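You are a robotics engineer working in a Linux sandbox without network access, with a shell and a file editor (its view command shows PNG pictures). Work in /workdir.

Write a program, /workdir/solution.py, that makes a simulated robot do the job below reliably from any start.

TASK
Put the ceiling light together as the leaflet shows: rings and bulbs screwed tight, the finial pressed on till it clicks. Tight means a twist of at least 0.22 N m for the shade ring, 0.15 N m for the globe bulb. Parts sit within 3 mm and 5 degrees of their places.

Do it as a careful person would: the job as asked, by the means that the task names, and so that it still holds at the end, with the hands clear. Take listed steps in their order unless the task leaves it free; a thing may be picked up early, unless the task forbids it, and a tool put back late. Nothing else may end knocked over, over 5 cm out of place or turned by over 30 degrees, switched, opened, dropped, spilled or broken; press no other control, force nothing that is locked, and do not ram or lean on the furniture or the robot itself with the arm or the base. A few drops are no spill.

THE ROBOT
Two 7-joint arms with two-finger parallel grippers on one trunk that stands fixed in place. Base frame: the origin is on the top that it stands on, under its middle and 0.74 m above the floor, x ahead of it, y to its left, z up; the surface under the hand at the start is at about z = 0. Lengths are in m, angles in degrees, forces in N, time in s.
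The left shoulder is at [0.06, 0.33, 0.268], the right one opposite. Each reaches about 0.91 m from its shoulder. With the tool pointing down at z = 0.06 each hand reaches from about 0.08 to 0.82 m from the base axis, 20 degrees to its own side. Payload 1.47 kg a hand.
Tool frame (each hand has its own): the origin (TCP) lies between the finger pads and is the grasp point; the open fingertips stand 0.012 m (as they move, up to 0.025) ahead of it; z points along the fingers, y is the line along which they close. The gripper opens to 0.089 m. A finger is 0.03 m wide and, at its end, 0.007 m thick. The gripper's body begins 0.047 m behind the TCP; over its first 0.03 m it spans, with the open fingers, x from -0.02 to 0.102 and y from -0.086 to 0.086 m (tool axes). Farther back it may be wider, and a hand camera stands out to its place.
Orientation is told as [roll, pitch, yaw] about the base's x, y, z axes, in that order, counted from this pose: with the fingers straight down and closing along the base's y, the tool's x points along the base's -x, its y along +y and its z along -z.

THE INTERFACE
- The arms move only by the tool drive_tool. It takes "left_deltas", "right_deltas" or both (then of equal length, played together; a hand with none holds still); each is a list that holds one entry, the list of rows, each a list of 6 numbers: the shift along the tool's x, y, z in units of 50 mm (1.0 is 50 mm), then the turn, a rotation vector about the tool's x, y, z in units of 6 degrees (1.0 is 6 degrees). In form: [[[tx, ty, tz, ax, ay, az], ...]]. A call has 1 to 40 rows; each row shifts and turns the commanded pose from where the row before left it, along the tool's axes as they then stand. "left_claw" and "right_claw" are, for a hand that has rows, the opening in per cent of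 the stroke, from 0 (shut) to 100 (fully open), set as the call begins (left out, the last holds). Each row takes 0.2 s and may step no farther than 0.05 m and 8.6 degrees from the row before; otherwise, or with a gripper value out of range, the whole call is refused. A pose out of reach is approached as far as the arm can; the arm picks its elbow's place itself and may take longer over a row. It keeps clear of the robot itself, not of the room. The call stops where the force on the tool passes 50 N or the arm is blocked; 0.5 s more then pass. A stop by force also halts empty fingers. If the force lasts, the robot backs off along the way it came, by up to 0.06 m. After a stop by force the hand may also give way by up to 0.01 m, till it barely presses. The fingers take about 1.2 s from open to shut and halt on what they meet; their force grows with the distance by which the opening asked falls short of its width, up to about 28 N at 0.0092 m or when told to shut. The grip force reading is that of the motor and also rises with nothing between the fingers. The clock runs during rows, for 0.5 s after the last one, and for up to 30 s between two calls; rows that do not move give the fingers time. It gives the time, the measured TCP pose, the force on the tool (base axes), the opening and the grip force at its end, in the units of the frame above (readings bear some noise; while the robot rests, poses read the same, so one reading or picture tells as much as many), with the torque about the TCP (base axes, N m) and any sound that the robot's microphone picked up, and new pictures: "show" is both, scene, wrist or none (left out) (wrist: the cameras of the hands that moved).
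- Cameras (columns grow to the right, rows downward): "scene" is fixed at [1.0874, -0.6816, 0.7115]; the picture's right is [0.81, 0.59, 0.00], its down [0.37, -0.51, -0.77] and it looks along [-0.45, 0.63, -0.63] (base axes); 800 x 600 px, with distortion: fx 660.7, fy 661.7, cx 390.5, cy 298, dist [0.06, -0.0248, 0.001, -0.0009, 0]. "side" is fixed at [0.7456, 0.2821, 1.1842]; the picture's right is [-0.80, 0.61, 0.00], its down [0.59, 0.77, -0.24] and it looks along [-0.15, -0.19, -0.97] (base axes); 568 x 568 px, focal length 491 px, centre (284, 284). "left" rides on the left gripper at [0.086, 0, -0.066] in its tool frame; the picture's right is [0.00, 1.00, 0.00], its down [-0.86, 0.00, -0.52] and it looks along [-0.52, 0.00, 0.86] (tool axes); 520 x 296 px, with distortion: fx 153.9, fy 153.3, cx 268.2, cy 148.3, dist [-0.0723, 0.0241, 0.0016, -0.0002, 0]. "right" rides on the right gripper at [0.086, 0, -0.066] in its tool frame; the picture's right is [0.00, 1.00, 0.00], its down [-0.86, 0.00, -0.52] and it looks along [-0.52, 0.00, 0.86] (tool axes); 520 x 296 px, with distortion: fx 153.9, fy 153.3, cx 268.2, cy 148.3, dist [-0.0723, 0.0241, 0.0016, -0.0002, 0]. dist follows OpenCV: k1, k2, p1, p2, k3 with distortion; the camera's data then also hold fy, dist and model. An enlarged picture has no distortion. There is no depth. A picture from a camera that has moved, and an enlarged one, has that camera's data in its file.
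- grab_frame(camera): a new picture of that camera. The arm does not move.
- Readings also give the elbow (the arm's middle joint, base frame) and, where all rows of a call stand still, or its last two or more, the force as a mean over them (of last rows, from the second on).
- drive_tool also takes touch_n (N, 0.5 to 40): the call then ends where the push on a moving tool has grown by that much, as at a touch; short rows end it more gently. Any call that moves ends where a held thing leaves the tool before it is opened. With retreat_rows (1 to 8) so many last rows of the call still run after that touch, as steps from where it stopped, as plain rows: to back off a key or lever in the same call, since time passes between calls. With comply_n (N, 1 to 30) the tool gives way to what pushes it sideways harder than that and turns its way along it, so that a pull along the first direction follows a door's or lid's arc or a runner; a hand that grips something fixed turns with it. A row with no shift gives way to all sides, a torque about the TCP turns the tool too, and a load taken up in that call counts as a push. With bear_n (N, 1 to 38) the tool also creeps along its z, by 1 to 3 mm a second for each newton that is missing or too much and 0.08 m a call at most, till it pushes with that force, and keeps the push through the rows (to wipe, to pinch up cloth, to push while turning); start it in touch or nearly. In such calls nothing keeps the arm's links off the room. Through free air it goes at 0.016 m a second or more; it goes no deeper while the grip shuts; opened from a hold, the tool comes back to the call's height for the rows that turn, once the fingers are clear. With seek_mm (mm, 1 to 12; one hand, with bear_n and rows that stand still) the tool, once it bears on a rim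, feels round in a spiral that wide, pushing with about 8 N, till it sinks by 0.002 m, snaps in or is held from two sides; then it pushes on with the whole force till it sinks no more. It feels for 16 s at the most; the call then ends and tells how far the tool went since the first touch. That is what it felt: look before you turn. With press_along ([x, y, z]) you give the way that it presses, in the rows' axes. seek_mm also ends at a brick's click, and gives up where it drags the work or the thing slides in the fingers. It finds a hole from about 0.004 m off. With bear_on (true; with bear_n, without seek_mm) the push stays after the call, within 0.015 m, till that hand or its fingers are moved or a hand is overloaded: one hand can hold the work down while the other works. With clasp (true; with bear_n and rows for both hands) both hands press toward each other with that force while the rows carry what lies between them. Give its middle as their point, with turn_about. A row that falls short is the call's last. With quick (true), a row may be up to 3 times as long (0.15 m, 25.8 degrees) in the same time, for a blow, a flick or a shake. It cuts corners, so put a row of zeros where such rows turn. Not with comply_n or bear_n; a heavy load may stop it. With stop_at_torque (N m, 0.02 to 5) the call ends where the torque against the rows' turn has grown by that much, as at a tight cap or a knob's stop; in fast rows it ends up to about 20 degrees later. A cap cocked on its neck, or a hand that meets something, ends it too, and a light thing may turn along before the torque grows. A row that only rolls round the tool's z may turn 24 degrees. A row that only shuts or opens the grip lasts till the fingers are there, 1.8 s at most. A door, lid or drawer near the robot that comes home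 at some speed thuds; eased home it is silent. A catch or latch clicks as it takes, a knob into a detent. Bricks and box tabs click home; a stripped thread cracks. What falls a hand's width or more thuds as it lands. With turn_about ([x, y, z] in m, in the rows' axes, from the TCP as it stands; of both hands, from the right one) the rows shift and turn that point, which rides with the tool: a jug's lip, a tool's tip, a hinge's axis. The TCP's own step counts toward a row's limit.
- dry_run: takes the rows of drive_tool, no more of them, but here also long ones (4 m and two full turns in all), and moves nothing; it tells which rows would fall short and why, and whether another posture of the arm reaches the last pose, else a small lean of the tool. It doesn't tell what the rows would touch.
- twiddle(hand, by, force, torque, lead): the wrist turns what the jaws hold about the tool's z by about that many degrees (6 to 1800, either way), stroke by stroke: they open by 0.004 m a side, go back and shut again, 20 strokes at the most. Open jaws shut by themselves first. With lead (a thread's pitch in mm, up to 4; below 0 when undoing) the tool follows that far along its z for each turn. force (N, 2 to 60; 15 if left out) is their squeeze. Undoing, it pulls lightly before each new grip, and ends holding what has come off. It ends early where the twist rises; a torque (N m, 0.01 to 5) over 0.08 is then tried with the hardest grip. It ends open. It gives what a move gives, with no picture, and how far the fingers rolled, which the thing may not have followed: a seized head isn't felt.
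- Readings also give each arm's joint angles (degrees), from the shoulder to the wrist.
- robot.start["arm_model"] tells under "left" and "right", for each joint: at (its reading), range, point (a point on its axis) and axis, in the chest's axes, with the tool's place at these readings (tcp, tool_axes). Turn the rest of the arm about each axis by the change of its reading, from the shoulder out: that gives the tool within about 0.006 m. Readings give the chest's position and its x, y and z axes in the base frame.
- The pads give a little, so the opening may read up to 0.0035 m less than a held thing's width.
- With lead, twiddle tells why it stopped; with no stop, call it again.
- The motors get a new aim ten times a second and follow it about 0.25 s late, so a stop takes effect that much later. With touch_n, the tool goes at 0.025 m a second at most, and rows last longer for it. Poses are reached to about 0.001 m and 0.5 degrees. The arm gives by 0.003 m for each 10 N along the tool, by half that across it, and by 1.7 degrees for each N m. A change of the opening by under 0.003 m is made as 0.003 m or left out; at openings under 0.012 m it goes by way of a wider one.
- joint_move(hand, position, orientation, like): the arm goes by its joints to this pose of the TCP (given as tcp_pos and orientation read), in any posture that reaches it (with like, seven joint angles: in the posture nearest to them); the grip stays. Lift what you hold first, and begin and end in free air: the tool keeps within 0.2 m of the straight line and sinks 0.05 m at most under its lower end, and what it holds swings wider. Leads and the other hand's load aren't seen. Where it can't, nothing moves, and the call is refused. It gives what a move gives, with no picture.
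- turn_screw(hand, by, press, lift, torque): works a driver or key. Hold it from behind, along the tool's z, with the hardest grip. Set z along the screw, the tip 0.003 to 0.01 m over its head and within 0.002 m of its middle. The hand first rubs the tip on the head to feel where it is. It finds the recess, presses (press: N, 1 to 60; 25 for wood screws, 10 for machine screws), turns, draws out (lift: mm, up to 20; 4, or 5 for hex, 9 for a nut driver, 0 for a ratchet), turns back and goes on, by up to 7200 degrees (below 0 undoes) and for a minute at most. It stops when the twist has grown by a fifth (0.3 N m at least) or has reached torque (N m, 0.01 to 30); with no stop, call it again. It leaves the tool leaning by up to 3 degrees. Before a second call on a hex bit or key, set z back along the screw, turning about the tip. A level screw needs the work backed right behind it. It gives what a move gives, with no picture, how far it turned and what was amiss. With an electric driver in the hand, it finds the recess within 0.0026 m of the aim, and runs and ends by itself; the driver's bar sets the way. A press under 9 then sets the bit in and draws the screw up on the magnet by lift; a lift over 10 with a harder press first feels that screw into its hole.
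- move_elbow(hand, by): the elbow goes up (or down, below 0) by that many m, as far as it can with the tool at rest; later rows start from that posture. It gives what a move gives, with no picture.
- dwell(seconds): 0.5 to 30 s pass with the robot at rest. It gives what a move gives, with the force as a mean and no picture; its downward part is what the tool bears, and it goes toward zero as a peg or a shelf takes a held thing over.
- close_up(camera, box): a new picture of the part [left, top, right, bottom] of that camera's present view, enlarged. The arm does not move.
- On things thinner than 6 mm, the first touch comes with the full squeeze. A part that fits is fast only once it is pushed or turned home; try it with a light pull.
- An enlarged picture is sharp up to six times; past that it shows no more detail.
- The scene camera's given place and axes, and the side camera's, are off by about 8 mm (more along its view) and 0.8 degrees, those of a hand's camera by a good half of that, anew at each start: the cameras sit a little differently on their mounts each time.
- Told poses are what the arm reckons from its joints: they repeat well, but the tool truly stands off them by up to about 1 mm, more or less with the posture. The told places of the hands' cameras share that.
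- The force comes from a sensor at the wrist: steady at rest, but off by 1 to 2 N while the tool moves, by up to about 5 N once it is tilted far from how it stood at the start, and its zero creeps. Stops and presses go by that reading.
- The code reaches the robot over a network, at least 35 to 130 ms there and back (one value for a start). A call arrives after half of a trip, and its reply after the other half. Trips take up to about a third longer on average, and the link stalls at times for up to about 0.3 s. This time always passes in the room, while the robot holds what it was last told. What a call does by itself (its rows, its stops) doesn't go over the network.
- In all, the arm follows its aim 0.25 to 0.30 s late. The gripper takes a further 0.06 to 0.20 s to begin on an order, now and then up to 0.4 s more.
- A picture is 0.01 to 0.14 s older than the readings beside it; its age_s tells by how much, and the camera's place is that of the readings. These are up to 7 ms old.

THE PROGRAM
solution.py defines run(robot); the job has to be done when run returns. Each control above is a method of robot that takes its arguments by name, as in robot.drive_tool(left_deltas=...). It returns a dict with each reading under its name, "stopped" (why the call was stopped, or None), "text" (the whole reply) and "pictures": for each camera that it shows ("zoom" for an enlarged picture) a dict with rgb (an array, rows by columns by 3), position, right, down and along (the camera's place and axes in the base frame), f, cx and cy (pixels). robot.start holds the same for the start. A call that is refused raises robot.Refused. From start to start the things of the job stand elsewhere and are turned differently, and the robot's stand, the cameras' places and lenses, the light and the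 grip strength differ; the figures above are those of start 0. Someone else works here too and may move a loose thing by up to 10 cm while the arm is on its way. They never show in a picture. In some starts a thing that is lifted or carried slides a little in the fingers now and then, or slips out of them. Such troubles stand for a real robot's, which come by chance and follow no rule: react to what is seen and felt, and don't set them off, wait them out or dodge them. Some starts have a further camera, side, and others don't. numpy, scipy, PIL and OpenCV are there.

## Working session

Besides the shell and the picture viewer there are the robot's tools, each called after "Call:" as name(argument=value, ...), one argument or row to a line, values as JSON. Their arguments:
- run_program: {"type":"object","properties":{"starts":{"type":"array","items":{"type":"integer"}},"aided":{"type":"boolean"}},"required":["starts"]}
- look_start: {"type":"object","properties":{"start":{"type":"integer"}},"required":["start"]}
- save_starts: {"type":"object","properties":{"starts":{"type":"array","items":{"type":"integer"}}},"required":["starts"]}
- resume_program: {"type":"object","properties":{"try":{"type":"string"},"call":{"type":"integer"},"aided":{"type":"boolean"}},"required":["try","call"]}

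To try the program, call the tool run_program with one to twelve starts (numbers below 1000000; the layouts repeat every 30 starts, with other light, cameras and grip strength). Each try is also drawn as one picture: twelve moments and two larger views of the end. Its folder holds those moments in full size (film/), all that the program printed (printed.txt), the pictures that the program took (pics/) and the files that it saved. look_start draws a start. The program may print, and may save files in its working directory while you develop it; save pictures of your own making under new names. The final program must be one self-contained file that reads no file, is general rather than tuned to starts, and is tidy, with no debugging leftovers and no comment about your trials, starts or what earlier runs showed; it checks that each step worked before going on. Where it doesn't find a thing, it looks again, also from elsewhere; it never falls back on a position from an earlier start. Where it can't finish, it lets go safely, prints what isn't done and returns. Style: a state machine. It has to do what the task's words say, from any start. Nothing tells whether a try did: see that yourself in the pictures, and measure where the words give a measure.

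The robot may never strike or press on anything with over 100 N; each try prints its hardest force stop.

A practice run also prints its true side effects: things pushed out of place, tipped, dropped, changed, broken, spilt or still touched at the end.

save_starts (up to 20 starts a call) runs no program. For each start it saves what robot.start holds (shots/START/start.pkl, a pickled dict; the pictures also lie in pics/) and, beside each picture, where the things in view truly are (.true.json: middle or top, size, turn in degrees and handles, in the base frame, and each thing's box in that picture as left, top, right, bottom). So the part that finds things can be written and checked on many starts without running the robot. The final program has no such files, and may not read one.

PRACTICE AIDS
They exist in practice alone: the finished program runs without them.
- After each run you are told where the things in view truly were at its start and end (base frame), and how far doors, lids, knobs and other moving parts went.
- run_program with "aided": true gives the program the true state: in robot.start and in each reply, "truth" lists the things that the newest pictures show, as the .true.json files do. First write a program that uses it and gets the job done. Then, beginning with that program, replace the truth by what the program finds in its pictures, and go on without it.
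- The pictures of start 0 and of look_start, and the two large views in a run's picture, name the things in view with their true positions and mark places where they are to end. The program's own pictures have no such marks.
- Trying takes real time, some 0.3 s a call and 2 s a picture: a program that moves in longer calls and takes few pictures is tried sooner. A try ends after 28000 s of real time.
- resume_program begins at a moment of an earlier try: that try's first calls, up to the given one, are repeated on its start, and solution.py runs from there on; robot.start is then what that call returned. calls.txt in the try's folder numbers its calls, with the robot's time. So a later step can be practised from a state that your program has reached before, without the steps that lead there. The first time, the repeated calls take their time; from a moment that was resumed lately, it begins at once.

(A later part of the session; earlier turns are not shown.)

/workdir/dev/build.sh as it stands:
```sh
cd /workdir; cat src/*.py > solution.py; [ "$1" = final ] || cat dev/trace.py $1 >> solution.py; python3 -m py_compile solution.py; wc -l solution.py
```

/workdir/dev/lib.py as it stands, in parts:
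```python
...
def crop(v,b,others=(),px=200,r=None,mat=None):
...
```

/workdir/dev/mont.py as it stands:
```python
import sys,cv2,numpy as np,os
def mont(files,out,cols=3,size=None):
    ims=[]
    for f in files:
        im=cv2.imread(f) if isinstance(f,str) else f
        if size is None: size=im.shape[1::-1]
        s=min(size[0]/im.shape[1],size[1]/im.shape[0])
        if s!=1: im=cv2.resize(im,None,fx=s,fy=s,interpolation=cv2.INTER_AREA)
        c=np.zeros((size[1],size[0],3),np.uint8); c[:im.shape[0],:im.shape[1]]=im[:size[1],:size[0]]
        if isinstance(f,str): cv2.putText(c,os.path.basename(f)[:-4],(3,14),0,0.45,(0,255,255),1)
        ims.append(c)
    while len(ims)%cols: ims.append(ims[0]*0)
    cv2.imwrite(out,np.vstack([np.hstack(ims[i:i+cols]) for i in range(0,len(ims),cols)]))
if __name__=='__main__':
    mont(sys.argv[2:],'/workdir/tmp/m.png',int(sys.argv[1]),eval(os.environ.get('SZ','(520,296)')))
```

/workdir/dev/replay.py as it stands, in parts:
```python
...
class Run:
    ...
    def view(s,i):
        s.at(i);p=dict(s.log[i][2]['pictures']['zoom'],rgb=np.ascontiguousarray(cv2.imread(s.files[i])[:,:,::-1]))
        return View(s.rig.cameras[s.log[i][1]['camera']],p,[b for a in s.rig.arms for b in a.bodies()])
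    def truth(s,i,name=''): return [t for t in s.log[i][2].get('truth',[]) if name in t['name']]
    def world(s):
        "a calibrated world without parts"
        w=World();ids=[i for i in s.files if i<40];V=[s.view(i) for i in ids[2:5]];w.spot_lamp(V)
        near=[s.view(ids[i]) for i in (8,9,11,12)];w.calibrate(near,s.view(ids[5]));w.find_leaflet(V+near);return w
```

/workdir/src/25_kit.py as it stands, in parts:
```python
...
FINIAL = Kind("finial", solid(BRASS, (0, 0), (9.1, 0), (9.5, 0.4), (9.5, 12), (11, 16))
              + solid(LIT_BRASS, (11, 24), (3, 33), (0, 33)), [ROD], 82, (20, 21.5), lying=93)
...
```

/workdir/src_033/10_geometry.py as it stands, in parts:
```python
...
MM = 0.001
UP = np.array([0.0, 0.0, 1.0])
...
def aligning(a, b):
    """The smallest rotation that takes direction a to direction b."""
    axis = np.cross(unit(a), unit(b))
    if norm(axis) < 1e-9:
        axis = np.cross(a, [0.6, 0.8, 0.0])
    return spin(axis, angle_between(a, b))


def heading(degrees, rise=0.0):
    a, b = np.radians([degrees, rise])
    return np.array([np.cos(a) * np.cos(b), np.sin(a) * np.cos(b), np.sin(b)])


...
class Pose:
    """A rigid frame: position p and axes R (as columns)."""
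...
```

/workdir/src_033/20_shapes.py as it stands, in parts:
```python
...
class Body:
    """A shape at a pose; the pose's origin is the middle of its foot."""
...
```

```bash
cd /workdir; awk 'length>120{print FILENAME": "FNR}' src/*.py; rm -rf src_040; cp -r src src_040; sh dev/build.sh; python -m pyflakes solution.py 2>&1 | head; cat dev/last.sh; cat dev/trace.py
```

```text
1957 solution.py
python3.13: No module named pyflakes
cd /workdir; date; d=$(ls -d runs/* | tail -1); echo $d $(tail -1 $d/calls.txt); cut -c1-${1:-400} $d/printed.txt | grep -v '^    ' | grep -vE '^go err \[ *-?0\.[0-9]? +-?0\.[0-9]? +-?0\.[0-9]? *\].*\[\]$'; python3 dev/mont.py 3 $(ls $d/pics/*.png | grep -v 000_)


# ---- development trace (not part of the final program)
import pickle, time, sys, traceback
np.set_printoptions(precision=1, suppress=True, linewidth=250)
class Recorder:
    def __init__(s, robot):
        s._r, s.start, s.Refused, s.log, s.truth, s.t = robot, robot.start, robot.Refused, [], [], 0
        s.log.append(('start', {}, s._slim(robot.start)))
    def _slim(s, r):
        return {k: ({c: {**{a: b for a, b in p.items() if a != 'rgb'}} for c, p in v.items()} if k == 'pictures' else v) for k, v in r.items()}
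    def __getattr__(s, name):
        def call(**k):
            try: r = getattr(s._r, name)(**k)
            except s.Refused as e:
                s.log.append((name, k, str(e))); print('   REFUSED', name, e); raise
            s.log.append((name, k, s._slim(r))); s.t = r.get('time', s.t)
            if r.get('truth'): s.truth = (s.truth + [r['truth']])[-3:]
            extra = [x[:110] for x in r['text'].split('\n') if x.startswith(('stopped', 'heard', 'the '))]
            if extra and name != 'close_up':
                h = k.get('hand') or ('left' if 'left_deltas' in k else 'right')
                print(f"     #{len(s.log)-1}", {a: b for a, b in k.items() if a in ('touch_n', 'bear_n', 'seek_mm')}, 'z', r[h+'_tcp_pos'][2], 'F', r[h+'_ft_force'], 'Tz', r[h+'_ft_torque'][2], 'w', r[h+'_grip_width'], extra)
            return r
        return call
    def err(s, body, name=None):
        ts = [t for tr in s.truth[::-1] for t in tr if t['name'] == (name or body.shape.name)]
        if not ts: return f'at {body.middle*1000} tilt {body.tilt:.1f}'
        t = min(ts, key=lambda t: norm(body.middle - t['centre']))
        return f"at {body.middle*1000} err {(body.middle - t['centre'])*1000} tilt {body.tilt:.1f}/{t['tilt']}"
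def traced(robot):
    global refine
    rec = Recorder(robot); last = {}
    def wrap(cls, name, before=None, after=None):
        f = getattr(cls, name); f = getattr(f, 'raw', f)
        def g(self, *a, **k):
            if before: before(self, *a)
            try: r = f(self, *a, **k)
            except Setback as e:
                if before: print('   SETBACK', name, e)
                raise
            if after: after(self, r, *a)
            return r
        g.raw = f; setattr(cls, name, g)
    raw = getattr(refine, 'raw', refine)
    def refine(*a, **k):
        last['fit'] = raw(*a, **k); return last['fit']
    refine.raw = raw
    global fit_edges
    raw2 = getattr(fit_edges, 'raw', fit_edges)
    def fit_edges(*a, **k):
        last['edges'] = raw2(*a, **k); return last['edges']
    fit_edges.raw = raw2
    def att(tool): return f"lean {angle_between(tool.axis,-UP):.0f}>{bearing_of(tool.axis):.0f} yaw {bearing_of(-tool.R[:,0]):.0f}"
    notes = dict(
        survey=lambda j, r: print('   lamp', j.world.frame.p*1000, 'leaflet', len(j.world.leaflet), 'missing', [j.world.missing(k) for k in LEAFLET_ORDER], [(c.mount_error.p*1000, np.degrees(rotvec_of(c.mount_error.R))) for c in j.rig.cameras.values()]),
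        choose=lambda j, r: r is State.APPROACH and print('== PICK', j.kind.name, j.pick.arm.side, j.pick.part.middle*1000, f'tilt {j.pick.part.tilt:.0f} cost {j.pick.cost:.1f}', att(j.pick.tool), f'open {j.pick.opening:.3f}'),
        insert=lambda j, r: print(f'   inserted {(j.height - j.kind.home - j.kind.thread)*1000:.1f}', att(j.arm.pose), 'post', j.place.post.pose.p[:2]*1000),
        check=lambda j, r: print('   checked', rec.err(last['fit'][0]), 'off', (last['fit'][0].middle - j.kind.at_home(j.post).middle)*1000, f"sup {last['fit'][1].support:.2f} fastened {bool(j.fastened)} fitted {len(j.world.fitted)}"))
    for st in State:
        if st is not State.DONE:
            wrap(Job, st.value, lambda j, n=st.value: print(f' [{rec.t:.0f}s #{len(rec.log)}] {n}'), notes.get(st.value))
    wrap(Job, 'measure_load', None, lambda j, r, *a: print('   load', j.load.point(j.kind.waist)*1000, f'slant {slant(j.load):.1f} w {j.arm.width}', rec.err(j.load.within(j.arm.pose)), f"sup {last['fit'][1].support:.2f}"))
    wrap(Job, 'tighten', None, lambda j, r, *a: print("   tighten", bool(r), [e[2][j.arm.side+'_ft_torque'][2] for e in list(itertools.takewhile(lambda e: not e[2]['stopped'], rec.log[::-1]))[::-1]], 'z', j.arm.pose.p[2]))
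    wrap(World, 'measure', None, lambda w, r, *a: last.update(fit=r))
    wrap(World, 'follow', None, lambda w, r, *a: print('   follow', r and rec.err(r), f"sup {last['fit'][1].support:.2f}"))
    wrap(World, 'register', None, lambda w, r, *a: print(f'   register {last["edges"].support:.2f} yaw {bearing_of(w.frame.R[:,0]):.1f}', rec.err(Body(Block((1, 1, 112), 0), w.frame), 'lamp canopy')))
    wrap(World, '_admit', None, lambda w, r, b: b in w.loose and print('   found', b.shape.name, rec.err(b), f"sup {last['fit'][1].support:.2f}"))
    return rec
def run(robot):
    rec = traced(robot)
    try: Job(rec).run()
    except Exception: traceback.print_exc(file=sys.stdout)
    pickle.dump(rec.log, open('log.pkl', 'wb'))
    print('cpu', time.process_time(), 'sim', rec.t)
    print(' ' * 3000)
```

Call:
run_program(
  starts=[150,151,152,153,154,155,156,157,158,159,160,161],
  aided=true,
)

```text
start 150: the program ran to its end; ended at 1082 s after 623 calls; force stops 0; side effects: none; picture: runs/040_start150/film.png
truly, at the start (base frame, m): socket sleeve middle [0.677, -0.224, 0.029], turned -97.0 degrees; enamel shade middle [0.67, -0.354, 0.028], turned -174.0 degrees; socket sleeve middle [0.579, -0.155, 0.029], turned 167.0 degrees; enamel shade middle [0.412, -0.362, 0.028], turned 81.0 degrees; socket sleeve middle [0.498, -0.208, 0.029], turned 48.0 degrees; enamel shade middle [0.436, 0.458, 0.028], turned -39.0 degrees; stem tube middle [0.425, -0.185, 0.053], turned 90.0 degrees; shade ring middle [0.574, 0.323, 0.02], turned 4.0 degrees; shade ring middle [0.569, 0.421, 0.02], turned 92.0 degrees; shade ring middle [0.68, 0.325, 0.02], turned 90.0 degrees; globe bulb middle [0.431, 0.211, 0.031], turned -75.0 degrees; globe bulb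 middle [0.565, 0.235, 0.05], turned 90.0 degrees; globe bulb middle [0.498, 0.268, 0.031], turned 66.0 degrees; finial middle [0.67, 0.461, 0.023], turned -35.0 degrees; lamp canopy middle [0.55, 0.03, 0.068], turned 90.0 degrees; lamp work board middle [0.555, 0.03, 0.015], turned 90.0 degrees
truly, at the end (base frame, m): socket sleeve middle [0.457, 0.037, 0.049], turned -41.0 degrees; enamel shade middle [0.458, 0.037, 0.081], turned -113.0 degrees; socket sleeve middle [0.604, 0.109, 0.049], turned 117.0 degrees; enamel shade middle [0.591, -0.053, 0.081], turned 30.0 degrees; socket sleeve middle [0.592, -0.054, 0.049], turned 90.0 degrees; enamel shade middle [0.604, 0.108, 0.081], turned -32.0 degrees; stem tube middle [0.551, 0.03, 0.073], turned 71.0 degrees; shade ring middle [0.604, 0.109, 0.077], turned -7.0 degrees; shade ring middle [0.457, 0.037, 0.077], turned -56.0 degrees; shade ring middle [0.593, -0.054, 0.077], turned 61.0 degrees; globe bulb middle [0.457, 0.037, 0.109], turned 143.0 degrees; globe bulb middle [0.604, 0.109, 0.109], turned -143.0 degrees; globe bulb middle [0.593, -0.054, 0.109], turned -156.0 degrees; finial middle [0.551, 0.031, 0.131], turned 91.0 degrees; drop cloth middle [0.222, 0.59, 0.025], its own corners [[0.142, 0.687, 0.007], [0.19, 0.593, 0.001], [0.141, 0.512, 0.04], [0.304, 0.586, 0.003]], 16% lying open

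start 151: the program ran to its end; ended at 966 s after 570 calls; force stops 0; side effects: none; picture: runs/040_start151/film.png
truly, at the start (base frame, m): socket sleeve middle [0.692, -0.229, 0.029], turned -52.0 degrees; enamel shade middle [0.666, -0.468, 0.026], turned 72.0 degrees; socket sleeve middle [0.588, -0.235, 0.029], turned 90.0 degrees; enamel shade middle [0.423, -0.39, 0.028], turned -171.0 degrees; socket sleeve middle [0.505, -0.26, 0.029], turned 94.0 degrees; enamel shade middle [0.467, 0.335, 0.028], turned 90.0 degrees; stem tube middle [0.425, -0.235, 0.053], turned 90.0 degrees; shade ring middle [0.577, 0.263, 0.02], turned 175.0 degrees; shade ring middle [0.652, 0.433, 0.016], turned 29.0 degrees; shade ring middle [0.68, 0.275, 0.02], turned 90.0 degrees; globe bulb middle [0.665, 0.185, 0.05], turned 90.0 degrees; globe bulb middle [0.565, 0.185, 0.05], turned 90.0 degrees; globe bulb middle [0.465, 0.185, 0.05], turned 90.0 degrees; finial middle [0.68, 0.362, 0.029], turned 90.0 degrees; light leaflet middle [0.226, -0.033, 0.133], turned 90.0 degrees; lamp canopy middle [0.55, -0.02, 0.068], turned 90.0 degrees
truly, at the end (base frame, m): socket sleeve middle [0.454, -0.017, 0.049], turned -8.0 degrees; enamel shade middle [0.454, -0.017, 0.081], turned -174.0 degrees; socket sleeve middle [0.598, 0.061, 0.049], turned 118.0 degrees; enamel shade middle [0.594, -0.101, 0.081], turned 155.0 degrees; socket sleeve middle [0.595, -0.101, 0.049], turned 137.0 degrees; enamel shade middle [0.598, 0.059, 0.081], turned 88.0 degrees; stem tube middle [0.55, -0.019, 0.073], turned 73.0 degrees; shade ring middle [0.594, -0.102, 0.077], turned -29.0 degrees; shade ring middle [0.598, 0.061, 0.077], turned 85.0 degrees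; shade ring middle [0.455, -0.018, 0.077], turned -117.0 degrees; globe bulb middle [0.455, -0.018, 0.109], turned -82.0 degrees; globe bulb middle [0.598, 0.061, 0.109], turned -70.0 degrees; globe bulb middle [0.594, -0.102, 0.109], turned 83.0 degrees; finial middle [0.549, -0.02, 0.131], turned 27.0 degrees; drop cloth middle [0.222, 0.54, 0.025], its own corners [[0.142, 0.637, 0.007], [0.189, 0.543, 0.001], [0.14, 0.462, 0.04], [0.304, 0.536, 0.003]], 16% lying open

start 152: the program ran to its end; ended at 1055 s after 594 calls; force stops 0; side effects: none; picture: runs/040_start152/film.png
truly, at the start (base frame, m): socket sleeve middle [0.711, -0.167, 0.029], turned 141.0 degrees; enamel shade middle [0.637, -0.291, 0.028], turned 90.0 degrees; socket sleeve middle [0.588, -0.185, 0.029], turned 90.0 degrees; enamel shade middle [0.421, -0.382, 0.028], turned -171.0 degrees; socket sleeve middle [0.506, -0.185, 0.029], turned 90.0 degrees; enamel shade middle [0.432, 0.415, 0.028], turned -115.0 degrees; stem tube middle [0.425, -0.185, 0.053], turned 90.0 degrees; shade ring middle [0.595, 0.325, 0.02], turned 90.0 degrees; shade ring middle [0.567, 0.41, 0.02], turned 173.0 degrees; shade ring middle [0.519, 0.224, 0.02], turned -145.0 degrees; globe bulb middle [0.665, 0.235, 0.05], turned 90.0 degrees; globe bulb middle [0.424, 0.293, 0.031], turned 127.0 degrees; globe bulb middle [0.437, 0.209, 0.031], turned -79.0 degrees; finial middle [0.724, 0.41, 0.023], turned 48.0 degrees; lamp canopy middle [0.55, 0.03, 0.068], turned 90.0 degrees; lamp work board middle [0.555, 0.03, 0.015], turned 90.0 degrees
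truly, at the end (base frame, m): socket sleeve middle [0.599, 0.109, 0.049], turned 149.0 degrees; enamel shade middle [0.456, 0.031, 0.081], turned -152.0 degrees; socket sleeve middle [0.456, 0.032, 0.049], turned 103.0 degrees; enamel shade middle [0.595, -0.053, 0.081], turned -7.0 degrees; socket sleeve middle [0.594, -0.053, 0.049], turned 88.0 degrees; enamel shade middle [0.599, 0.11, 0.081], turned -119.0 degrees; stem tube middle [0.55, 0.03, 0.073], turned 73.0 degrees; shade ring middle [0.599, 0.11, 0.077], turned 140.0 degrees; shade ring middle [0.595, -0.053, 0.077], turned -39.0 degrees; shade ring middle [0.456, 0.032, 0.077], turned -38.0 degrees; globe bulb middle [0.456, 0.032, 0.109], turned -82.0 degrees; globe bulb middle [0.599, 0.11, 0.109], turned 156.0 degrees; globe bulb middle [0.595, -0.053, 0.109], turned -112.0 degrees; finial middle [0.55, 0.029, 0.131], turned 106.0 degrees; drop cloth middle [0.222, 0.59, 0.025], its own corners [[0.142, 0.687, 0.007], [0.19, 0.593, 0.001], [0.141, 0.512, 0.04], [0.304, 0.586, 0.003]], 16% lying open

start 153: the program ran to its end; ended at 996 s after 609 calls; force stops 0; side effects: none; picture: runs/040_start153/film.png
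truly, at the start (base frame, m): socket sleeve middle [0.719, -0.198, 0.029], turned 7.0 degrees; enamel shade middle [0.649, -0.38, 0.028], turned 30.0 degrees; socket sleeve middle [0.601, -0.197, 0.029], turned -93.0 degrees; enamel shade middle [0.44, -0.296, 0.028], turned -91.0 degrees; socket sleeve middle [0.506, -0.185, 0.029], turned 90.0 degrees; enamel shade middle [0.412, 0.436, 0.028], turned 169.0 degrees; stem tube middle [0.425, -0.185, 0.053], turned 90.0 degrees; shade ring middle [0.595, 0.325, 0.02], turned 90.0 degrees; shade ring middle [0.606, 0.507, 0.008], turned 90.0 degrees; shade ring middle [0.68, 0.325, 0.02], turned 90.0 degrees; globe bulb middle [0.665, 0.235, 0.05], turned 90.0 degrees; globe bulb middle [0.605, 0.255, 0.031], turned -3.0 degrees; globe bulb middle [0.413, 0.29, 0.031], turned 157.0 degrees; finial middle [0.686, 0.449, 0.023], turned -43.0 degrees; lamp canopy middle [0.55, 0.03, 0.068], turned 90.0 degrees; lamp work board middle [0.555, 0.03, 0.015], turned 90.0 degrees
truly, at the end (base frame, m): socket sleeve middle [0.597, -0.053, 0.049], turned 6.0 degrees; enamel shade middle [0.457, 0.03, 0.081], turned 149.0 degrees; socket sleeve middle [0.457, 0.03, 0.049], turned -49.0 degrees; enamel shade middle [0.597, -0.052, 0.081], turned -138.0 degrees; socket sleeve middle [0.6, 0.11, 0.049], turned 74.0 degrees; enamel shade middle [0.6, 0.11, 0.081], turned 164.0 degrees; stem tube middle [0.552, 0.028, 0.073], turned 100.0 degrees; shade ring middle [0.457, 0.03, 0.077], turned -102.0 degrees; shade ring middle [0.597, -0.053, 0.077], turned -113.0 degrees; shade ring middle [0.599, 0.109, 0.077], turned 110.0 degrees; globe bulb middle [0.457, 0.03, 0.109], turned -68.0 degrees; globe bulb middle [0.599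, 0.109, 0.109], turned 68.0 degrees; globe bulb middle [0.597, -0.053, 0.109], turned -85.0 degrees; finial middle [0.551, 0.029, 0.131], turned 49.0 degrees; drop cloth middle [0.222, 0.59, 0.025], its own corners [[0.142, 0.687, 0.007], [0.19, 0.593, 0.001], [0.141, 0.512, 0.04], [0.304, 0.586, 0.003]], 16% lying open

start 154: the program ran to its end; ended at 1005 s after 585 calls; force stops 0; side effects: none; picture: runs/040_start154/film.png
truly, at the start (base frame, m): socket sleeve middle [0.71, -0.211, 0.029], turned -145.0 degrees; enamel shade middle [0.668, -0.385, 0.028], turned -110.0 degrees; socket sleeve middle [0.619, -0.164, 0.029], turned -166.0 degrees; enamel shade middle [0.429, -0.417, 0.026], turned 177.0 degrees; socket sleeve middle [0.502, -0.167, 0.029], turned -169.0 degrees; enamel shade middle [0.456, 0.45, 0.028], turned 1.0 degrees; stem tube middle [0.425, -0.185, 0.053], turned 90.0 degrees; shade ring middle [0.595, 0.325, 0.02], turned 90.0 degrees; shade ring middle [0.635, 0.497, 0.008], turned 138.0 degrees; shade ring middle [0.681, 0.312, 0.02], turned 153.0 degrees; globe bulb middle [0.665, 0.235, 0.05], turned 90.0 degrees; globe bulb middle [0.565, 0.235, 0.05], turned 90.0 degrees; globe bulb middle [0.486, 0.265, 0.031], turned -80.0 degrees; finial middle [0.688, 0.375, 0.023], turned -60.0 degrees; lamp canopy middle [0.55, 0.03, 0.068], turned 90.0 degrees; light leaflet middle [0.217, 0.012, 0.133], turned 96.0 degrees
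truly, at the end (base frame, m): socket sleeve middle [0.594, -0.052, 0.049], turned -145.0 degrees; enamel shade middle [0.456, 0.036, 0.081], turned -52.0 degrees; socket sleeve middle [0.456, 0.036, 0.049], turned -154.0 degrees; enamel shade middle [0.594, -0.051, 0.081], turned 117.0 degrees; socket sleeve middle [0.601, 0.111, 0.049], turned 143.0 degrees; enamel shade middle [0.601, 0.11, 0.081], turned 177.0 degrees; stem tube middle [0.55, 0.031, 0.073], turned 52.0 degrees; shade ring middle [0.593, -0.053, 0.077], turned -177.0 degrees; shade ring middle [0.456, 0.035, 0.077], turned -6.0 degrees; shade ring middle [0.601, 0.11, 0.077], turned 170.0 degrees; globe bulb middle [0.456, 0.035, 0.109], turned 157.0 degrees; globe bulb middle [0.601, 0.11, 0.109], turned -97.0 degrees; globe bulb middle [0.593, -0.053, 0.109], turned 140.0 degrees; finial middle [0.55, 0.031, 0.131], turned -149.0 degrees; drop cloth middle [0.222, 0.59, 0.025], its own corners [[0.142, 0.687, 0.007], [0.19, 0.593, 0.001], [0.141, 0.512, 0.04], [0.304, 0.586, 0.003]], 16% lying open

start 155: the program ran to its end; ended at 1003 s after 602 calls; force stops 0; side effects: none; picture: runs/040_start155/film.png
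truly, at the start (base frame, m): socket sleeve middle [0.667, -0.221, 0.029], turned 87.0 degrees; enamel shade middle [0.645, -0.393, 0.028], turned 69.0 degrees; socket sleeve middle [0.588, -0.185, 0.029], turned 90.0 degrees; enamel shade middle [0.395, -0.384, 0.028], turned -124.0 degrees; socket sleeve middle [0.501, -0.16, 0.029], turned -154.0 degrees; enamel shade middle [0.414, 0.375, 0.028], turned 5.0 degrees; stem tube middle [0.425, -0.185, 0.053], turned 90.0 degrees; shade ring middle [0.595, 0.325, 0.02], turned 90.0 degrees; shade ring middle [0.623, 0.468, 0.02], turned -82.0 degrees; shade ring middle [0.68, 0.325, 0.02], turned 90.0 degrees; globe bulb middle [0.635, 0.274, 0.031], turned 103.0 degrees; globe bulb middle [0.565, 0.235, 0.05], turned 90.0 degrees; globe bulb middle [0.391, 0.266, 0.028], turned 123.0 degrees; finial middle [0.707, 0.132, 0.023], turned 31.0 degrees; light leaflet middle [0.225, -0.042, 0.133], turned 80.0 degrees; drop cloth middle [0.222, 0.59, 0.025], its own corners [[0.142, 0.687, 0.007], [0.19, 0.593, 0.001], [0.141, 0.512, 0.04], [0.304, 0.586, 0.003]], 16% lying open
truly, at the end (base frame, m): socket sleeve middle [0.597, -0.053, 0.049], turned 80.0 degrees; enamel shade middle [0.457, 0.031, 0.081], turned -174.0 degrees; socket sleeve middle [0.457, 0.031, 0.049], turned 134.0 degrees; enamel shade middle [0.597, -0.052, 0.081], turned 64.0 degrees; socket sleeve middle [0.6, 0.11, 0.049], turned -155.0 degrees; enamel shade middle [0.6, 0.11, 0.081], turned 1.0 degrees; stem tube middle [0.551, 0.029, 0.073], turned 75.0 degrees; shade ring middle [0.599, 0.11, 0.077], turned 111.0 degrees; shade ring middle [0.597, -0.053, 0.077], turned 44.0 degrees; shade ring middle [0.457, 0.031, 0.077], turned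 -79.0 degrees; globe bulb middle [0.457, 0.031, 0.109], turned 115.0 degrees; globe bulb middle [0.599, 0.11, 0.109], turned -38.0 degrees; globe bulb middle [0.597, -0.053, 0.109], turned 99.0 degrees; finial middle [0.551, 0.029, 0.131], turned 83.0 degrees; drop cloth middle [0.222, 0.59, 0.025], its own corners [[0.142, 0.687, 0.007], [0.19, 0.593, 0.001], [0.141, 0.512, 0.04], [0.304, 0.586, 0.003]], 16% lying open

start 156: the program ran to its end; ended at 1151 s after 654 calls; force stops 0; side effects: none; picture: runs/040_start156/film.png
truly, at the start (base frame, m): socket sleeve middle [0.724, -0.083, 0.029], turned -160.0 degrees; enamel shade middle [0.674, -0.398, 0.028], turned -53.0 degrees; socket sleeve middle [0.599, -0.243, 0.029], turned 176.0 degrees; enamel shade middle [0.41, -0.331, 0.028], turned 159.0 degrees; socket sleeve middle [0.682, -0.238, 0.029], turned -129.0 degrees; enamel shade middle [0.418, 0.376, 0.028], turned -143.0 degrees; stem tube middle [0.425, -0.185, 0.053], turned 90.0 degrees; shade ring middle [0.595, 0.325, 0.02], turned 90.0 degrees; shade ring middle [0.589, 0.468, 0.02], turned 156.0 degrees; shade ring middle [0.68, 0.325, 0.02], turned 90.0 degrees; globe bulb middle [0.665, 0.235, 0.05], turned 90.0 degrees; globe bulb middle [0.565, 0.235, 0.05], turned 90.0 degrees; globe bulb middle [0.423, 0.236, 0.031], turned -1.0 degrees; finial middle [0.719, 0.399, 0.023], turned -51.0 degrees; lamp canopy middle [0.55, 0.03, 0.068], turned 90.0 degrees; light leaflet middle [0.204, 0.045, 0.133], turned 99.0 degrees
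truly, at the end (base frame, m): socket sleeve middle [0.6, 0.111, 0.049], turned -169.0 degrees; enamel shade middle [0.456, 0.033, 0.081], turned 64.0 degrees; socket sleeve middle [0.595, -0.052, 0.049], turned 174.0 degrees; enamel shade middle [0.596, -0.052, 0.081], turned 110.0 degrees; socket sleeve middle [0.457, 0.032, 0.049], turned -71.0 degrees; enamel shade middle [0.6, 0.111, 0.081], turned 95.0 degrees; stem tube middle [0.55, 0.03, 0.073], turned 139.0 degrees; shade ring middle [0.456, 0.032, 0.077], turned -69.0 degrees; shade ring middle [0.596, -0.052, 0.077], turned 71.0 degrees; shade ring middle [0.599, 0.111, 0.077], turned 96.0 degrees; globe bulb middle [0.456, 0.032, 0.109], turned 142.0 degrees; globe bulb middle [0.599, 0.111, 0.109], turned 97.0 degrees; globe bulb middle [0.596, -0.052, 0.109], turned 154.0 degrees; finial middle [0.55, 0.03, 0.131], turned -123.0 degrees; drop cloth middle [0.222, 0.59, 0.025], its own corners [[0.142, 0.687, 0.007], [0.19, 0.593, 0.001], [0.141, 0.512, 0.04], [0.304, 0.586, 0.003]], 16% lying open

start 157: the program ran to its end; ended at 1005 s after 610 calls; force stops 0; side effects: none; picture: runs/040_start157/film.png
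truly, at the start (base frame, m): socket sleeve middle [0.682, -0.159, 0.029], turned 123.0 degrees; enamel shade middle [0.578, -0.408, 0.028], turned -105.0 degrees; socket sleeve middle [0.589, -0.169, 0.029], turned 128.0 degrees; enamel shade middle [0.386, -0.313, 0.028], turned 75.0 degrees; socket sleeve middle [0.506, -0.185, 0.029], turned 90.0 degrees; enamel shade middle [0.428, 0.38, 0.028], turned -152.0 degrees; stem tube middle [0.425, -0.185, 0.053], turned 90.0 degrees; shade ring middle [0.582, 0.329, 0.02], turned 106.0 degrees; shade ring middle [0.653, 0.445, 0.02], turned 97.0 degrees; shade ring middle [0.683, 0.314, 0.02], turned 3.0 degrees; globe bulb middle [0.665, 0.235, 0.05], turned 90.0 degrees; globe bulb middle [0.587, 0.266, 0.031], turned 113.0 degrees; globe bulb middle [0.426, 0.238, 0.031], turned -2.0 degrees; finial middle [0.713, 0.423, 0.023], turned -81.0 degrees; light leaflet middle [0.214, 0.01, 0.133], turned 84.0 degrees; lamp canopy middle [0.55, 0.03, 0.068], turned 90.0 degrees
truly, at the end (base frame, m): socket sleeve middle [0.456, 0.034, 0.049], turned 166.0 degrees; enamel shade middle [0.457, 0.034, 0.081], turned 15.0 degrees; socket sleeve middle [0.6, 0.111, 0.049], turned 177.0 degrees; enamel shade middle [0.594, -0.052, 0.081], turned 10.0 degrees; socket sleeve middle [0.595, -0.052, 0.049], turned 73.0 degrees; enamel shade middle [0.6, 0.111, 0.081], turned -158.0 degrees; stem tube middle [0.55, 0.031, 0.073], turned 55.0 degrees; shade ring middle [0.6, 0.11, 0.077], turned 131.0 degrees; shade ring middle [0.594, -0.052, 0.077], turned -111.0 degrees; shade ring middle [0.456, 0.035, 0.077], turned -173.0 degrees; globe bulb middle [0.456, 0.035, 0.109], turned -112.0 degrees; globe bulb middle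 [0.6, 0.11, 0.109], turned 100.0 degrees; globe bulb middle [0.594, -0.052, 0.109], turned 35.0 degrees; finial middle [0.55, 0.031, 0.131], turned 78.0 degrees; drop cloth middle [0.222, 0.59, 0.025], its own corners [[0.142, 0.687, 0.007], [0.19, 0.593, 0.001], [0.141, 0.512, 0.04], [0.304, 0.586, 0.003]], 16% lying open

start 158: the program ran to its end; ended at 975 s after 604 calls; force stops 0; side effects: none; picture: runs/040_start158/film.png
truly, at the start (base frame, m): socket sleeve middle [0.723, -0.199, 0.029], turned 112.0 degrees; enamel shade middle [0.656, -0.37, 0.028], turned 145.0 degrees; socket sleeve middle [0.602, -0.211, 0.029], turned 179.0 degrees; enamel shade middle [0.378, -0.355, 0.026], turned 47.0 degrees; socket sleeve middle [0.519, -0.185, 0.029], turned -69.0 degrees; enamel shade middle [0.487, 0.439, 0.028], turned 95.0 degrees; stem tube middle [0.425, -0.185, 0.053], turned 90.0 degrees; shade ring middle [0.595, 0.325, 0.02], turned 90.0 degrees; shade ring middle [0.35, 0.308, 0.008], turned -161.0 degrees; shade ring middle [0.68, 0.325, 0.02], turned 90.0 degrees; globe bulb middle [0.496, 0.318, 0.031], turned -155.0 degrees; globe bulb middle [0.525, 0.221, 0.031], turned -107.0 degrees; globe bulb middle [0.407, 0.226, 0.031], turned -33.0 degrees; finial middle [0.705, 0.264, 0.023], turned 175.0 degrees; light leaflet middle [0.232, 0.02, 0.133], turned 91.0 degrees; lamp canopy middle [0.55, 0.03, 0.068], turned 90.0 degrees
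truly, at the end (base frame, m): socket sleeve middle [0.598, 0.111, 0.049], turned 111.0 degrees; enamel shade middle [0.456, 0.032, 0.081], turned -156.0 degrees; socket sleeve middle [0.593, -0.053, 0.049], turned 179.0 degrees; enamel shade middle [0.593, -0.052, 0.081], turned -1.0 degrees; socket sleeve middle [0.456, 0.033, 0.049], turned -70.0 degrees; enamel shade middle [0.599, 0.111, 0.081], turned 166.0 degrees; stem tube middle [0.549, 0.03, 0.073], turned 56.0 degrees; shade ring middle [0.455, 0.032, 0.077], turned 109.0 degrees; shade ring middle [0.598, 0.11, 0.077], turned -49.0 degrees; shade ring middle [0.594, -0.053, 0.077], turned -130.0 degrees; globe bulb middle [0.455, 0.032, 0.109], turned -145.0 degrees; globe bulb middle [0.598, 0.11, 0.109], turned 146.0 degrees; globe bulb middle [0.594, -0.053, 0.109], turned -174.0 degrees; finial middle [0.549, 0.03, 0.131], turned 112.0 degrees; drop cloth middle [0.222, 0.59, 0.025], its own corners [[0.142, 0.687, 0.007], [0.189, 0.593, 0.001], [0.14, 0.512, 0.04], [0.304, 0.586, 0.003]], 16% lying open

start 159: the program ran to its end; ended at 1033 s after 603 calls; force stops 0; side effects: none; picture: runs/040_start159/film.png
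truly, at the start (base frame, m): socket sleeve middle [0.671, -0.195, 0.029], turned -111.0 degrees; enamel shade middle [0.629, -0.414, 0.028], turned 1.0 degrees; socket sleeve middle [0.592, -0.268, 0.029], turned -82.0 degrees; enamel shade middle [0.454, -0.474, 0.025], turned -87.0 degrees; socket sleeve middle [0.506, -0.235, 0.029], turned 90.0 degrees; enamel shade middle [0.428, 0.383, 0.028], turned -159.0 degrees; stem tube middle [0.425, -0.235, 0.053], turned 90.0 degrees; shade ring middle [0.595, 0.275, 0.02], turned 90.0 degrees; shade ring middle [0.594, 0.447, 0.014], turned -30.0 degrees; shade ring middle [0.68, 0.275, 0.02], turned 90.0 degrees; globe bulb middle [0.629, 0.215, 0.031], turned 117.0 degrees; globe bulb middle [0.364, 0.234, 0.019], turned 159.0 degrees; globe bulb middle [0.489, 0.218, 0.031], turned -125.0 degrees; finial middle [0.683, 0.334, 0.023], turned 42.0 degrees; lamp canopy middle [0.55, -0.02, 0.068], turned 90.0 degrees; lamp work board middle [0.555, -0.02, 0.015], turned 90.0 degrees
truly, at the end (base frame, m): socket sleeve middle [0.592, -0.104, 0.049], turned -116.0 degrees; enamel shade middle [0.592, -0.104, 0.081], turned 42.0 degrees; socket sleeve middle [0.603, 0.059, 0.049], turned -87.0 degrees; enamel shade middle [0.458, -0.013, 0.081], turned -15.0 degrees; socket sleeve middle [0.457, -0.014, 0.049], turned 86.0 degrees; enamel shade middle [0.601, 0.059, 0.081], turned -58.0 degrees; stem tube middle [0.55, -0.02, 0.073], turned 71.0 degrees; shade ring middle [0.602, 0.058, 0.077], turned 91.0 degrees; shade ring middle [0.456, -0.014, 0.077], turned 169.0 degrees; shade ring middle [0.592, -0.104, 0.077], turned 172.0 degrees; globe bulb middle [0.456, -0.014, 0.109], turned 103.0 degrees;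 globe bulb middle [0.602, 0.058, 0.109], turned 116.0 degrees; globe bulb middle [0.592, -0.104, 0.109], turned 169.0 degrees; finial middle [0.55, -0.02, 0.131], turned 91.0 degrees; drop cloth middle [0.222, 0.54, 0.025], its own corners [[0.142, 0.637, 0.007], [0.19, 0.543, 0.001], [0.141, 0.462, 0.04], [0.304, 0.536, 0.003]], 16% lying open

start 160: the program ran to its end; ended at 1099 s after 616 calls; force stops 0; side effects: none; picture: runs/040_start160/film.png
truly, at the start (base frame, m): socket sleeve middle [0.701, -0.198, 0.029], turned 164.0 degrees; enamel shade middle [0.643, -0.401, 0.028], turned 169.0 degrees; socket sleeve middle [0.617, -0.167, 0.029], turned -112.0 degrees; enamel shade middle [0.427, -0.387, 0.028], turned 68.0 degrees; socket sleeve middle [0.542, -0.166, 0.029], turned 88.0 degrees; enamel shade middle [0.447, 0.393, 0.028], turned 87.0 degrees; stem tube middle [0.425, -0.185, 0.053], turned 90.0 degrees; shade ring middle [0.595, 0.325, 0.02], turned 90.0 degrees; shade ring middle [0.583, 0.482, 0.016], turned 149.0 degrees; shade ring middle [0.68, 0.325, 0.02], turned 90.0 degrees; globe bulb middle [0.665, 0.235, 0.05], turned 90.0 degrees; globe bulb middle [0.53, 0.245, 0.031], turned -3.0 degrees; globe bulb middle [0.36, 0.217, 0.027], turned 175.0 degrees; finial middle [0.715, 0.448, 0.023], turned -6.0 degrees; lamp canopy middle [0.55, 0.03, 0.068], turned 90.0 degrees; light leaflet middle [0.233, 0.043, 0.133], turned 90.0 degrees
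truly, at the end (base frame, m): socket sleeve middle [0.456, 0.035, 0.049], turned 161.0 degrees; enamel shade middle [0.457, 0.035, 0.081], turned -71.0 degrees; socket sleeve middle [0.602, 0.109, 0.049], turned -114.0 degrees; enamel shade middle [0.594, -0.053, 0.081], turned 3.0 degrees; socket sleeve middle [0.593, -0.053, 0.049], turned 115.0 degrees; enamel shade middle [0.601, 0.109, 0.081], turned 82.0 degrees; stem tube middle [0.55, 0.031, 0.073], turned 52.0 degrees; shade ring middle [0.457, 0.035, 0.077], turned 125.0 degrees; shade ring middle [0.593, -0.053, 0.077], turned 177.0 degrees; shade ring middle [0.601, 0.11, 0.077], turned 108.0 degrees; globe bulb middle [0.457, 0.035, 0.109], turned -83.0 degrees; globe bulb middle [0.601, 0.11, 0.109], turned 80.0 degrees; globe bulb middle [0.593, -0.053, 0.109], turned 110.0 degrees; finial middle [0.55, 0.03, 0.131], turned 33.0 degrees; drop cloth middle [0.222, 0.59, 0.025], its own corners [[0.142, 0.687, 0.007], [0.19, 0.593, 0.001], [0.141, 0.512, 0.04], [0.304, 0.586, 0.003]], 16% lying open

start 161: the program ran to its end; ended at 302 s after 196 calls; force stops 0; side effects: none; picture: runs/040_start161/film.png
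truly, at the start (base frame, m): socket sleeve middle [0.723, 0.076, 0.029], turned 90.0 degrees; enamel shade middle [0.646, -0.369, 0.028], turned -128.0 degrees; socket sleeve middle [0.701, -0.152, 0.029], turned -108.0 degrees; enamel shade middle [0.36, -0.32, 0.023], turned 71.0 degrees; socket sleeve middle [0.506, -0.217, 0.029], turned 62.0 degrees; enamel shade middle [0.407, 0.409, 0.028], turned 76.0 degrees; stem tube middle [0.425, -0.185, 0.053], turned 90.0 degrees; shade ring middle [0.595, 0.325, 0.02], turned 90.0 degrees; shade ring middle [0.646, 0.465, 0.02], turned 27.0 degrees; shade ring middle [0.68, 0.325, 0.02], turned 90.0 degrees; globe bulb middle [0.665, 0.235, 0.05], turned 90.0 degrees; globe bulb middle [0.565, 0.235, 0.05], turned 90.0 degrees; globe bulb middle [0.481, 0.269, 0.031], turned -81.0 degrees; finial middle [0.722, 0.127, 0.023], turned -158.0 degrees; light leaflet middle [0.232, 0.025, 0.133], turned 80.0 degrees; lamp canopy middle [0.55, 0.03, 0.068], turned 90.0 degrees
truly, at the end (base frame, m): socket sleeve middle [0.597, 0.111, 0.049], turned 75.0 degrees; enamel shade middle [0.646, -0.369, 0.028], turned -128.0 degrees; socket sleeve middle [0.456, 0.03, 0.049], turned -49.0 degrees; enamel shade middle [0.36, -0.32, 0.023], turned 71.0 degrees; socket sleeve middle [0.597, -0.051, 0.049], turned 107.0 degrees; enamel shade middle [0.407, 0.409, 0.028], turned 76.0 degrees; stem tube middle [0.55, 0.029, 0.073], turned 55.0 degrees; shade ring middle [0.595, 0.325, 0.02], turned 90.0 degrees; shade ring middle [0.646, 0.465, 0.02], turned 27.0 degrees; shade ring middle [0.68, 0.325, 0.02], turned 90.0 degrees; globe bulb middle [0.665, 0.235, 0.05], turned 90.0 degrees; globe bulb middle [0.565, 0.235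, 0.05], turned 90.0 degrees; globe bulb middle [0.481, 0.269, 0.031], turned -81.0 degrees; finial middle [0.723, 0.125, 0.023], turned -83.0 degrees; drop cloth middle [0.222, 0.59, 0.025], its own corners [[0.142, 0.687, 0.007], [0.19, 0.593, 0.001], [0.141, 0.512, 0.04], [0.304, 0.586, 0.003]], 16% lying open
```

```bash
cd /workdir; grep -v "^ *$" runs/040_start161/printed.txt | awk '/found finial/||/SETBACK/||/PICK/||f{print} /Fitted: stem/{f=1}' | cut -c1-190 | head -90; grep -h "SETBACK\|REFUSED" runs/040_start1[5]*/printed.txt runs/040_start160/printed.txt | cut -c1-120 | sort | uniq -c
```

```text
   found finial at [729.8 131.9  20.7] err [ 7.8  4.9 -2.3] tilt 93.0/93 sup 0.09
== PICK socket sleeve right [ 506.1 -216.6   29. ] tilt 0 cost 2.0 lean 0>0 yaw -75 open 0.069
== PICK socket sleeve right [ 701.2 -152.    29. ] tilt 0 cost 2.7 lean 0>0 yaw -45 open 0.069
== PICK socket sleeve left [723.1  76.1  29. ] tilt 0 cost 7.1 lean 20>45 yaw -135 open 0.069
== PICK stem tube right [ 424.  -185.6   53. ] tilt 0 cost 3.8 lean 0>0 yaw 105 open 0.038
   checked at [549.7  30.1  70.9] err [-0.3  1.1 -2.1] tilt 0.0/0 off [ 0.3  0.2 -2.4] sup 0.83 fastened False fitted 4
 [217s #130] choose
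== PICK finial left [729.8 131.9  20.7] tilt 93 cost 26.0 lean 0>0 yaw -61 open 0.053
 [217s #130] approach
   follow None sup 0.28
   SETBACK approach the finial doesn't lie as it did
 [226s #136] recover
   SETBACK recover the hand fell short of its pose
 [232s #140] recover
   SETBACK recover the hand fell short of its pose
 [237s #144] recover
   SETBACK recover the hand fell short of its pose
 [242s #148] recover
   SETBACK recover the hand fell short of its pose
 [247s #152] recover
   SETBACK recover the hand fell short of its pose
 [252s #156] recover
   SETBACK recover the hand fell short of its pose
 [257s #160] recover
   SETBACK recover the hand fell short of its pose
 [261s #164] recover
   SETBACK recover the hand fell short of its pose
 [266s #168] recover
   SETBACK recover the hand fell short of its pose
 [271s #172] recover
   SETBACK recover the hand fell short of its pose
 [276s #176] recover
   SETBACK recover the hand fell short of its pose
 [280s #180] recover
   SETBACK recover the hand fell short of its pose
 [285s #184] recover
   SETBACK recover the hand fell short of its pose
 [290s #188] recover
   SETBACK recover the hand fell short of its pose
 [294s #192] recover
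   SETBACK recover the hand fell short of its pose
 [299s #196] finish
Not fitted: 1 x finial, 3 x enamel shade, 3 x shade ring, 3 x globe bulb. Last trouble: the hand fell short of its pose.
cpu 102.100634474 sim 301.9
      1    REFUSED joint_move it found no way there; nothing moved
      1    SETBACK approach the enamel shade doesn't lie as it did
      2    SETBACK approach the shade ring doesn't lie as it did
      3    SETBACK approach the socket sleeve doesn't lie as it did
```

```bash
cd /workdir; export OMP_NUM_THREADS=1; cat > dev/f161.py <<'E'
exec(open('/workdir/dev/replay.py').read());cv2.setNumThreads(1)
r=Run('040_start161');w=r.world()
for i in range(128,141):
    e=r.log[i];print(i,e[0],e[2].get('left_tcp_pos'),e[2].get('left_joint angles'),[(t['centre'],t.get('tilt')) for t in r.truth(i,'finial')],[l for l in e[2]['text'].split('\n') if 'short' in l or 'reach' in l])
R=aligning(UP,heading(29,-3));part=Body(FINIAL,Pose(np.array([729.8,131.9,20.7])*MM-.0165*R[:,2],R))
vs=[r.view(i) for i in r.files if 130<i<136]
cv2.imwrite('tmp/a.png',np.hstack([crop(v,part,[],330,.045) for v in vs]))
E
python dev/f161.py
```

```text
128 close_up None None [([0.723, 0.125, 0.023], 93)] []
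129 close_up None None [([0.723, 0.125, 0.023], 93)] []
130 joint_move [0.5002, 0.4801, 0.3002] [-12.2, -2.9, -6.5, 108.3, -0.4, 74.5, 71.5] [([0.723, 0.125, 0.023], 93)] []
131 joint_move [0.7297, 0.1317, 0.1943] [17.5, 58.8, -3.2, 33.1, 2.7, 88.2, 134.9] [([0.723, 0.125, 0.023], 93)] []
132 drive_tool [0.7295, 0.1315, 0.1952] [17.5, 58.8, -3.2, 33.1, 2.7, 88.2, 134.9] [([0.723, 0.125, 0.023], 93)] []
133 close_up None None [([0.723, 0.125, 0.023], 93)] []
134 close_up None None [([0.723, 0.125, 0.023], 93)] []
135 close_up None None [([0.723, 0.125, 0.023], 93)] []
136 dwell [0.7295, 0.1315, 0.1952] [17.5, 58.8, -3.2, 33.1, 2.7, 88.2, 134.9] [([0.723, 0.125, 0.023], 93)] []
137 drive_tool [0.7287, 0.1318, 0.2085] [17.0, 62.3, -2.4, 24.4, 2.1, 93.3, 135.2] [([0.723, 0.125, 0.023], 93)] ['left hand out of reach, approached as far as the arm can: row 1 (row 1: the arm is stretched; short by 0.007 m and 0.0 degrees)']
138 drive_tool [0.7278, 0.1324, 0.2126] [17.0, 62.0, -2.4, 24.1, 2.1, 93.8, 135.1] [([0.723, 0.125, 0.023], 93)] ['left hand out of reach, approached as far as the arm can: row 1 (row 1: the arm is stretched; short by 0.023 m and 0.0 degrees)']
139 drive_tool [0.727, 0.133, 0.2159] [16.9, 63.0, -2.3, 21.9, 2.0, 95.0, 135.2] [([0.723, 0.125, 0.023], 93)] ['left hand out of reach, approached as far as the arm can: row 1 (row 1: the arm is stretched; short by 0.019 m and 0.0 degrees)']
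140 dwell [0.7269, 0.1327, 0.2163] [16.9, 62.9, -2.3, 22.0, 2.0, 95.0, 135.2] [([0.723, 0.125, 0.023], 93)] []
```

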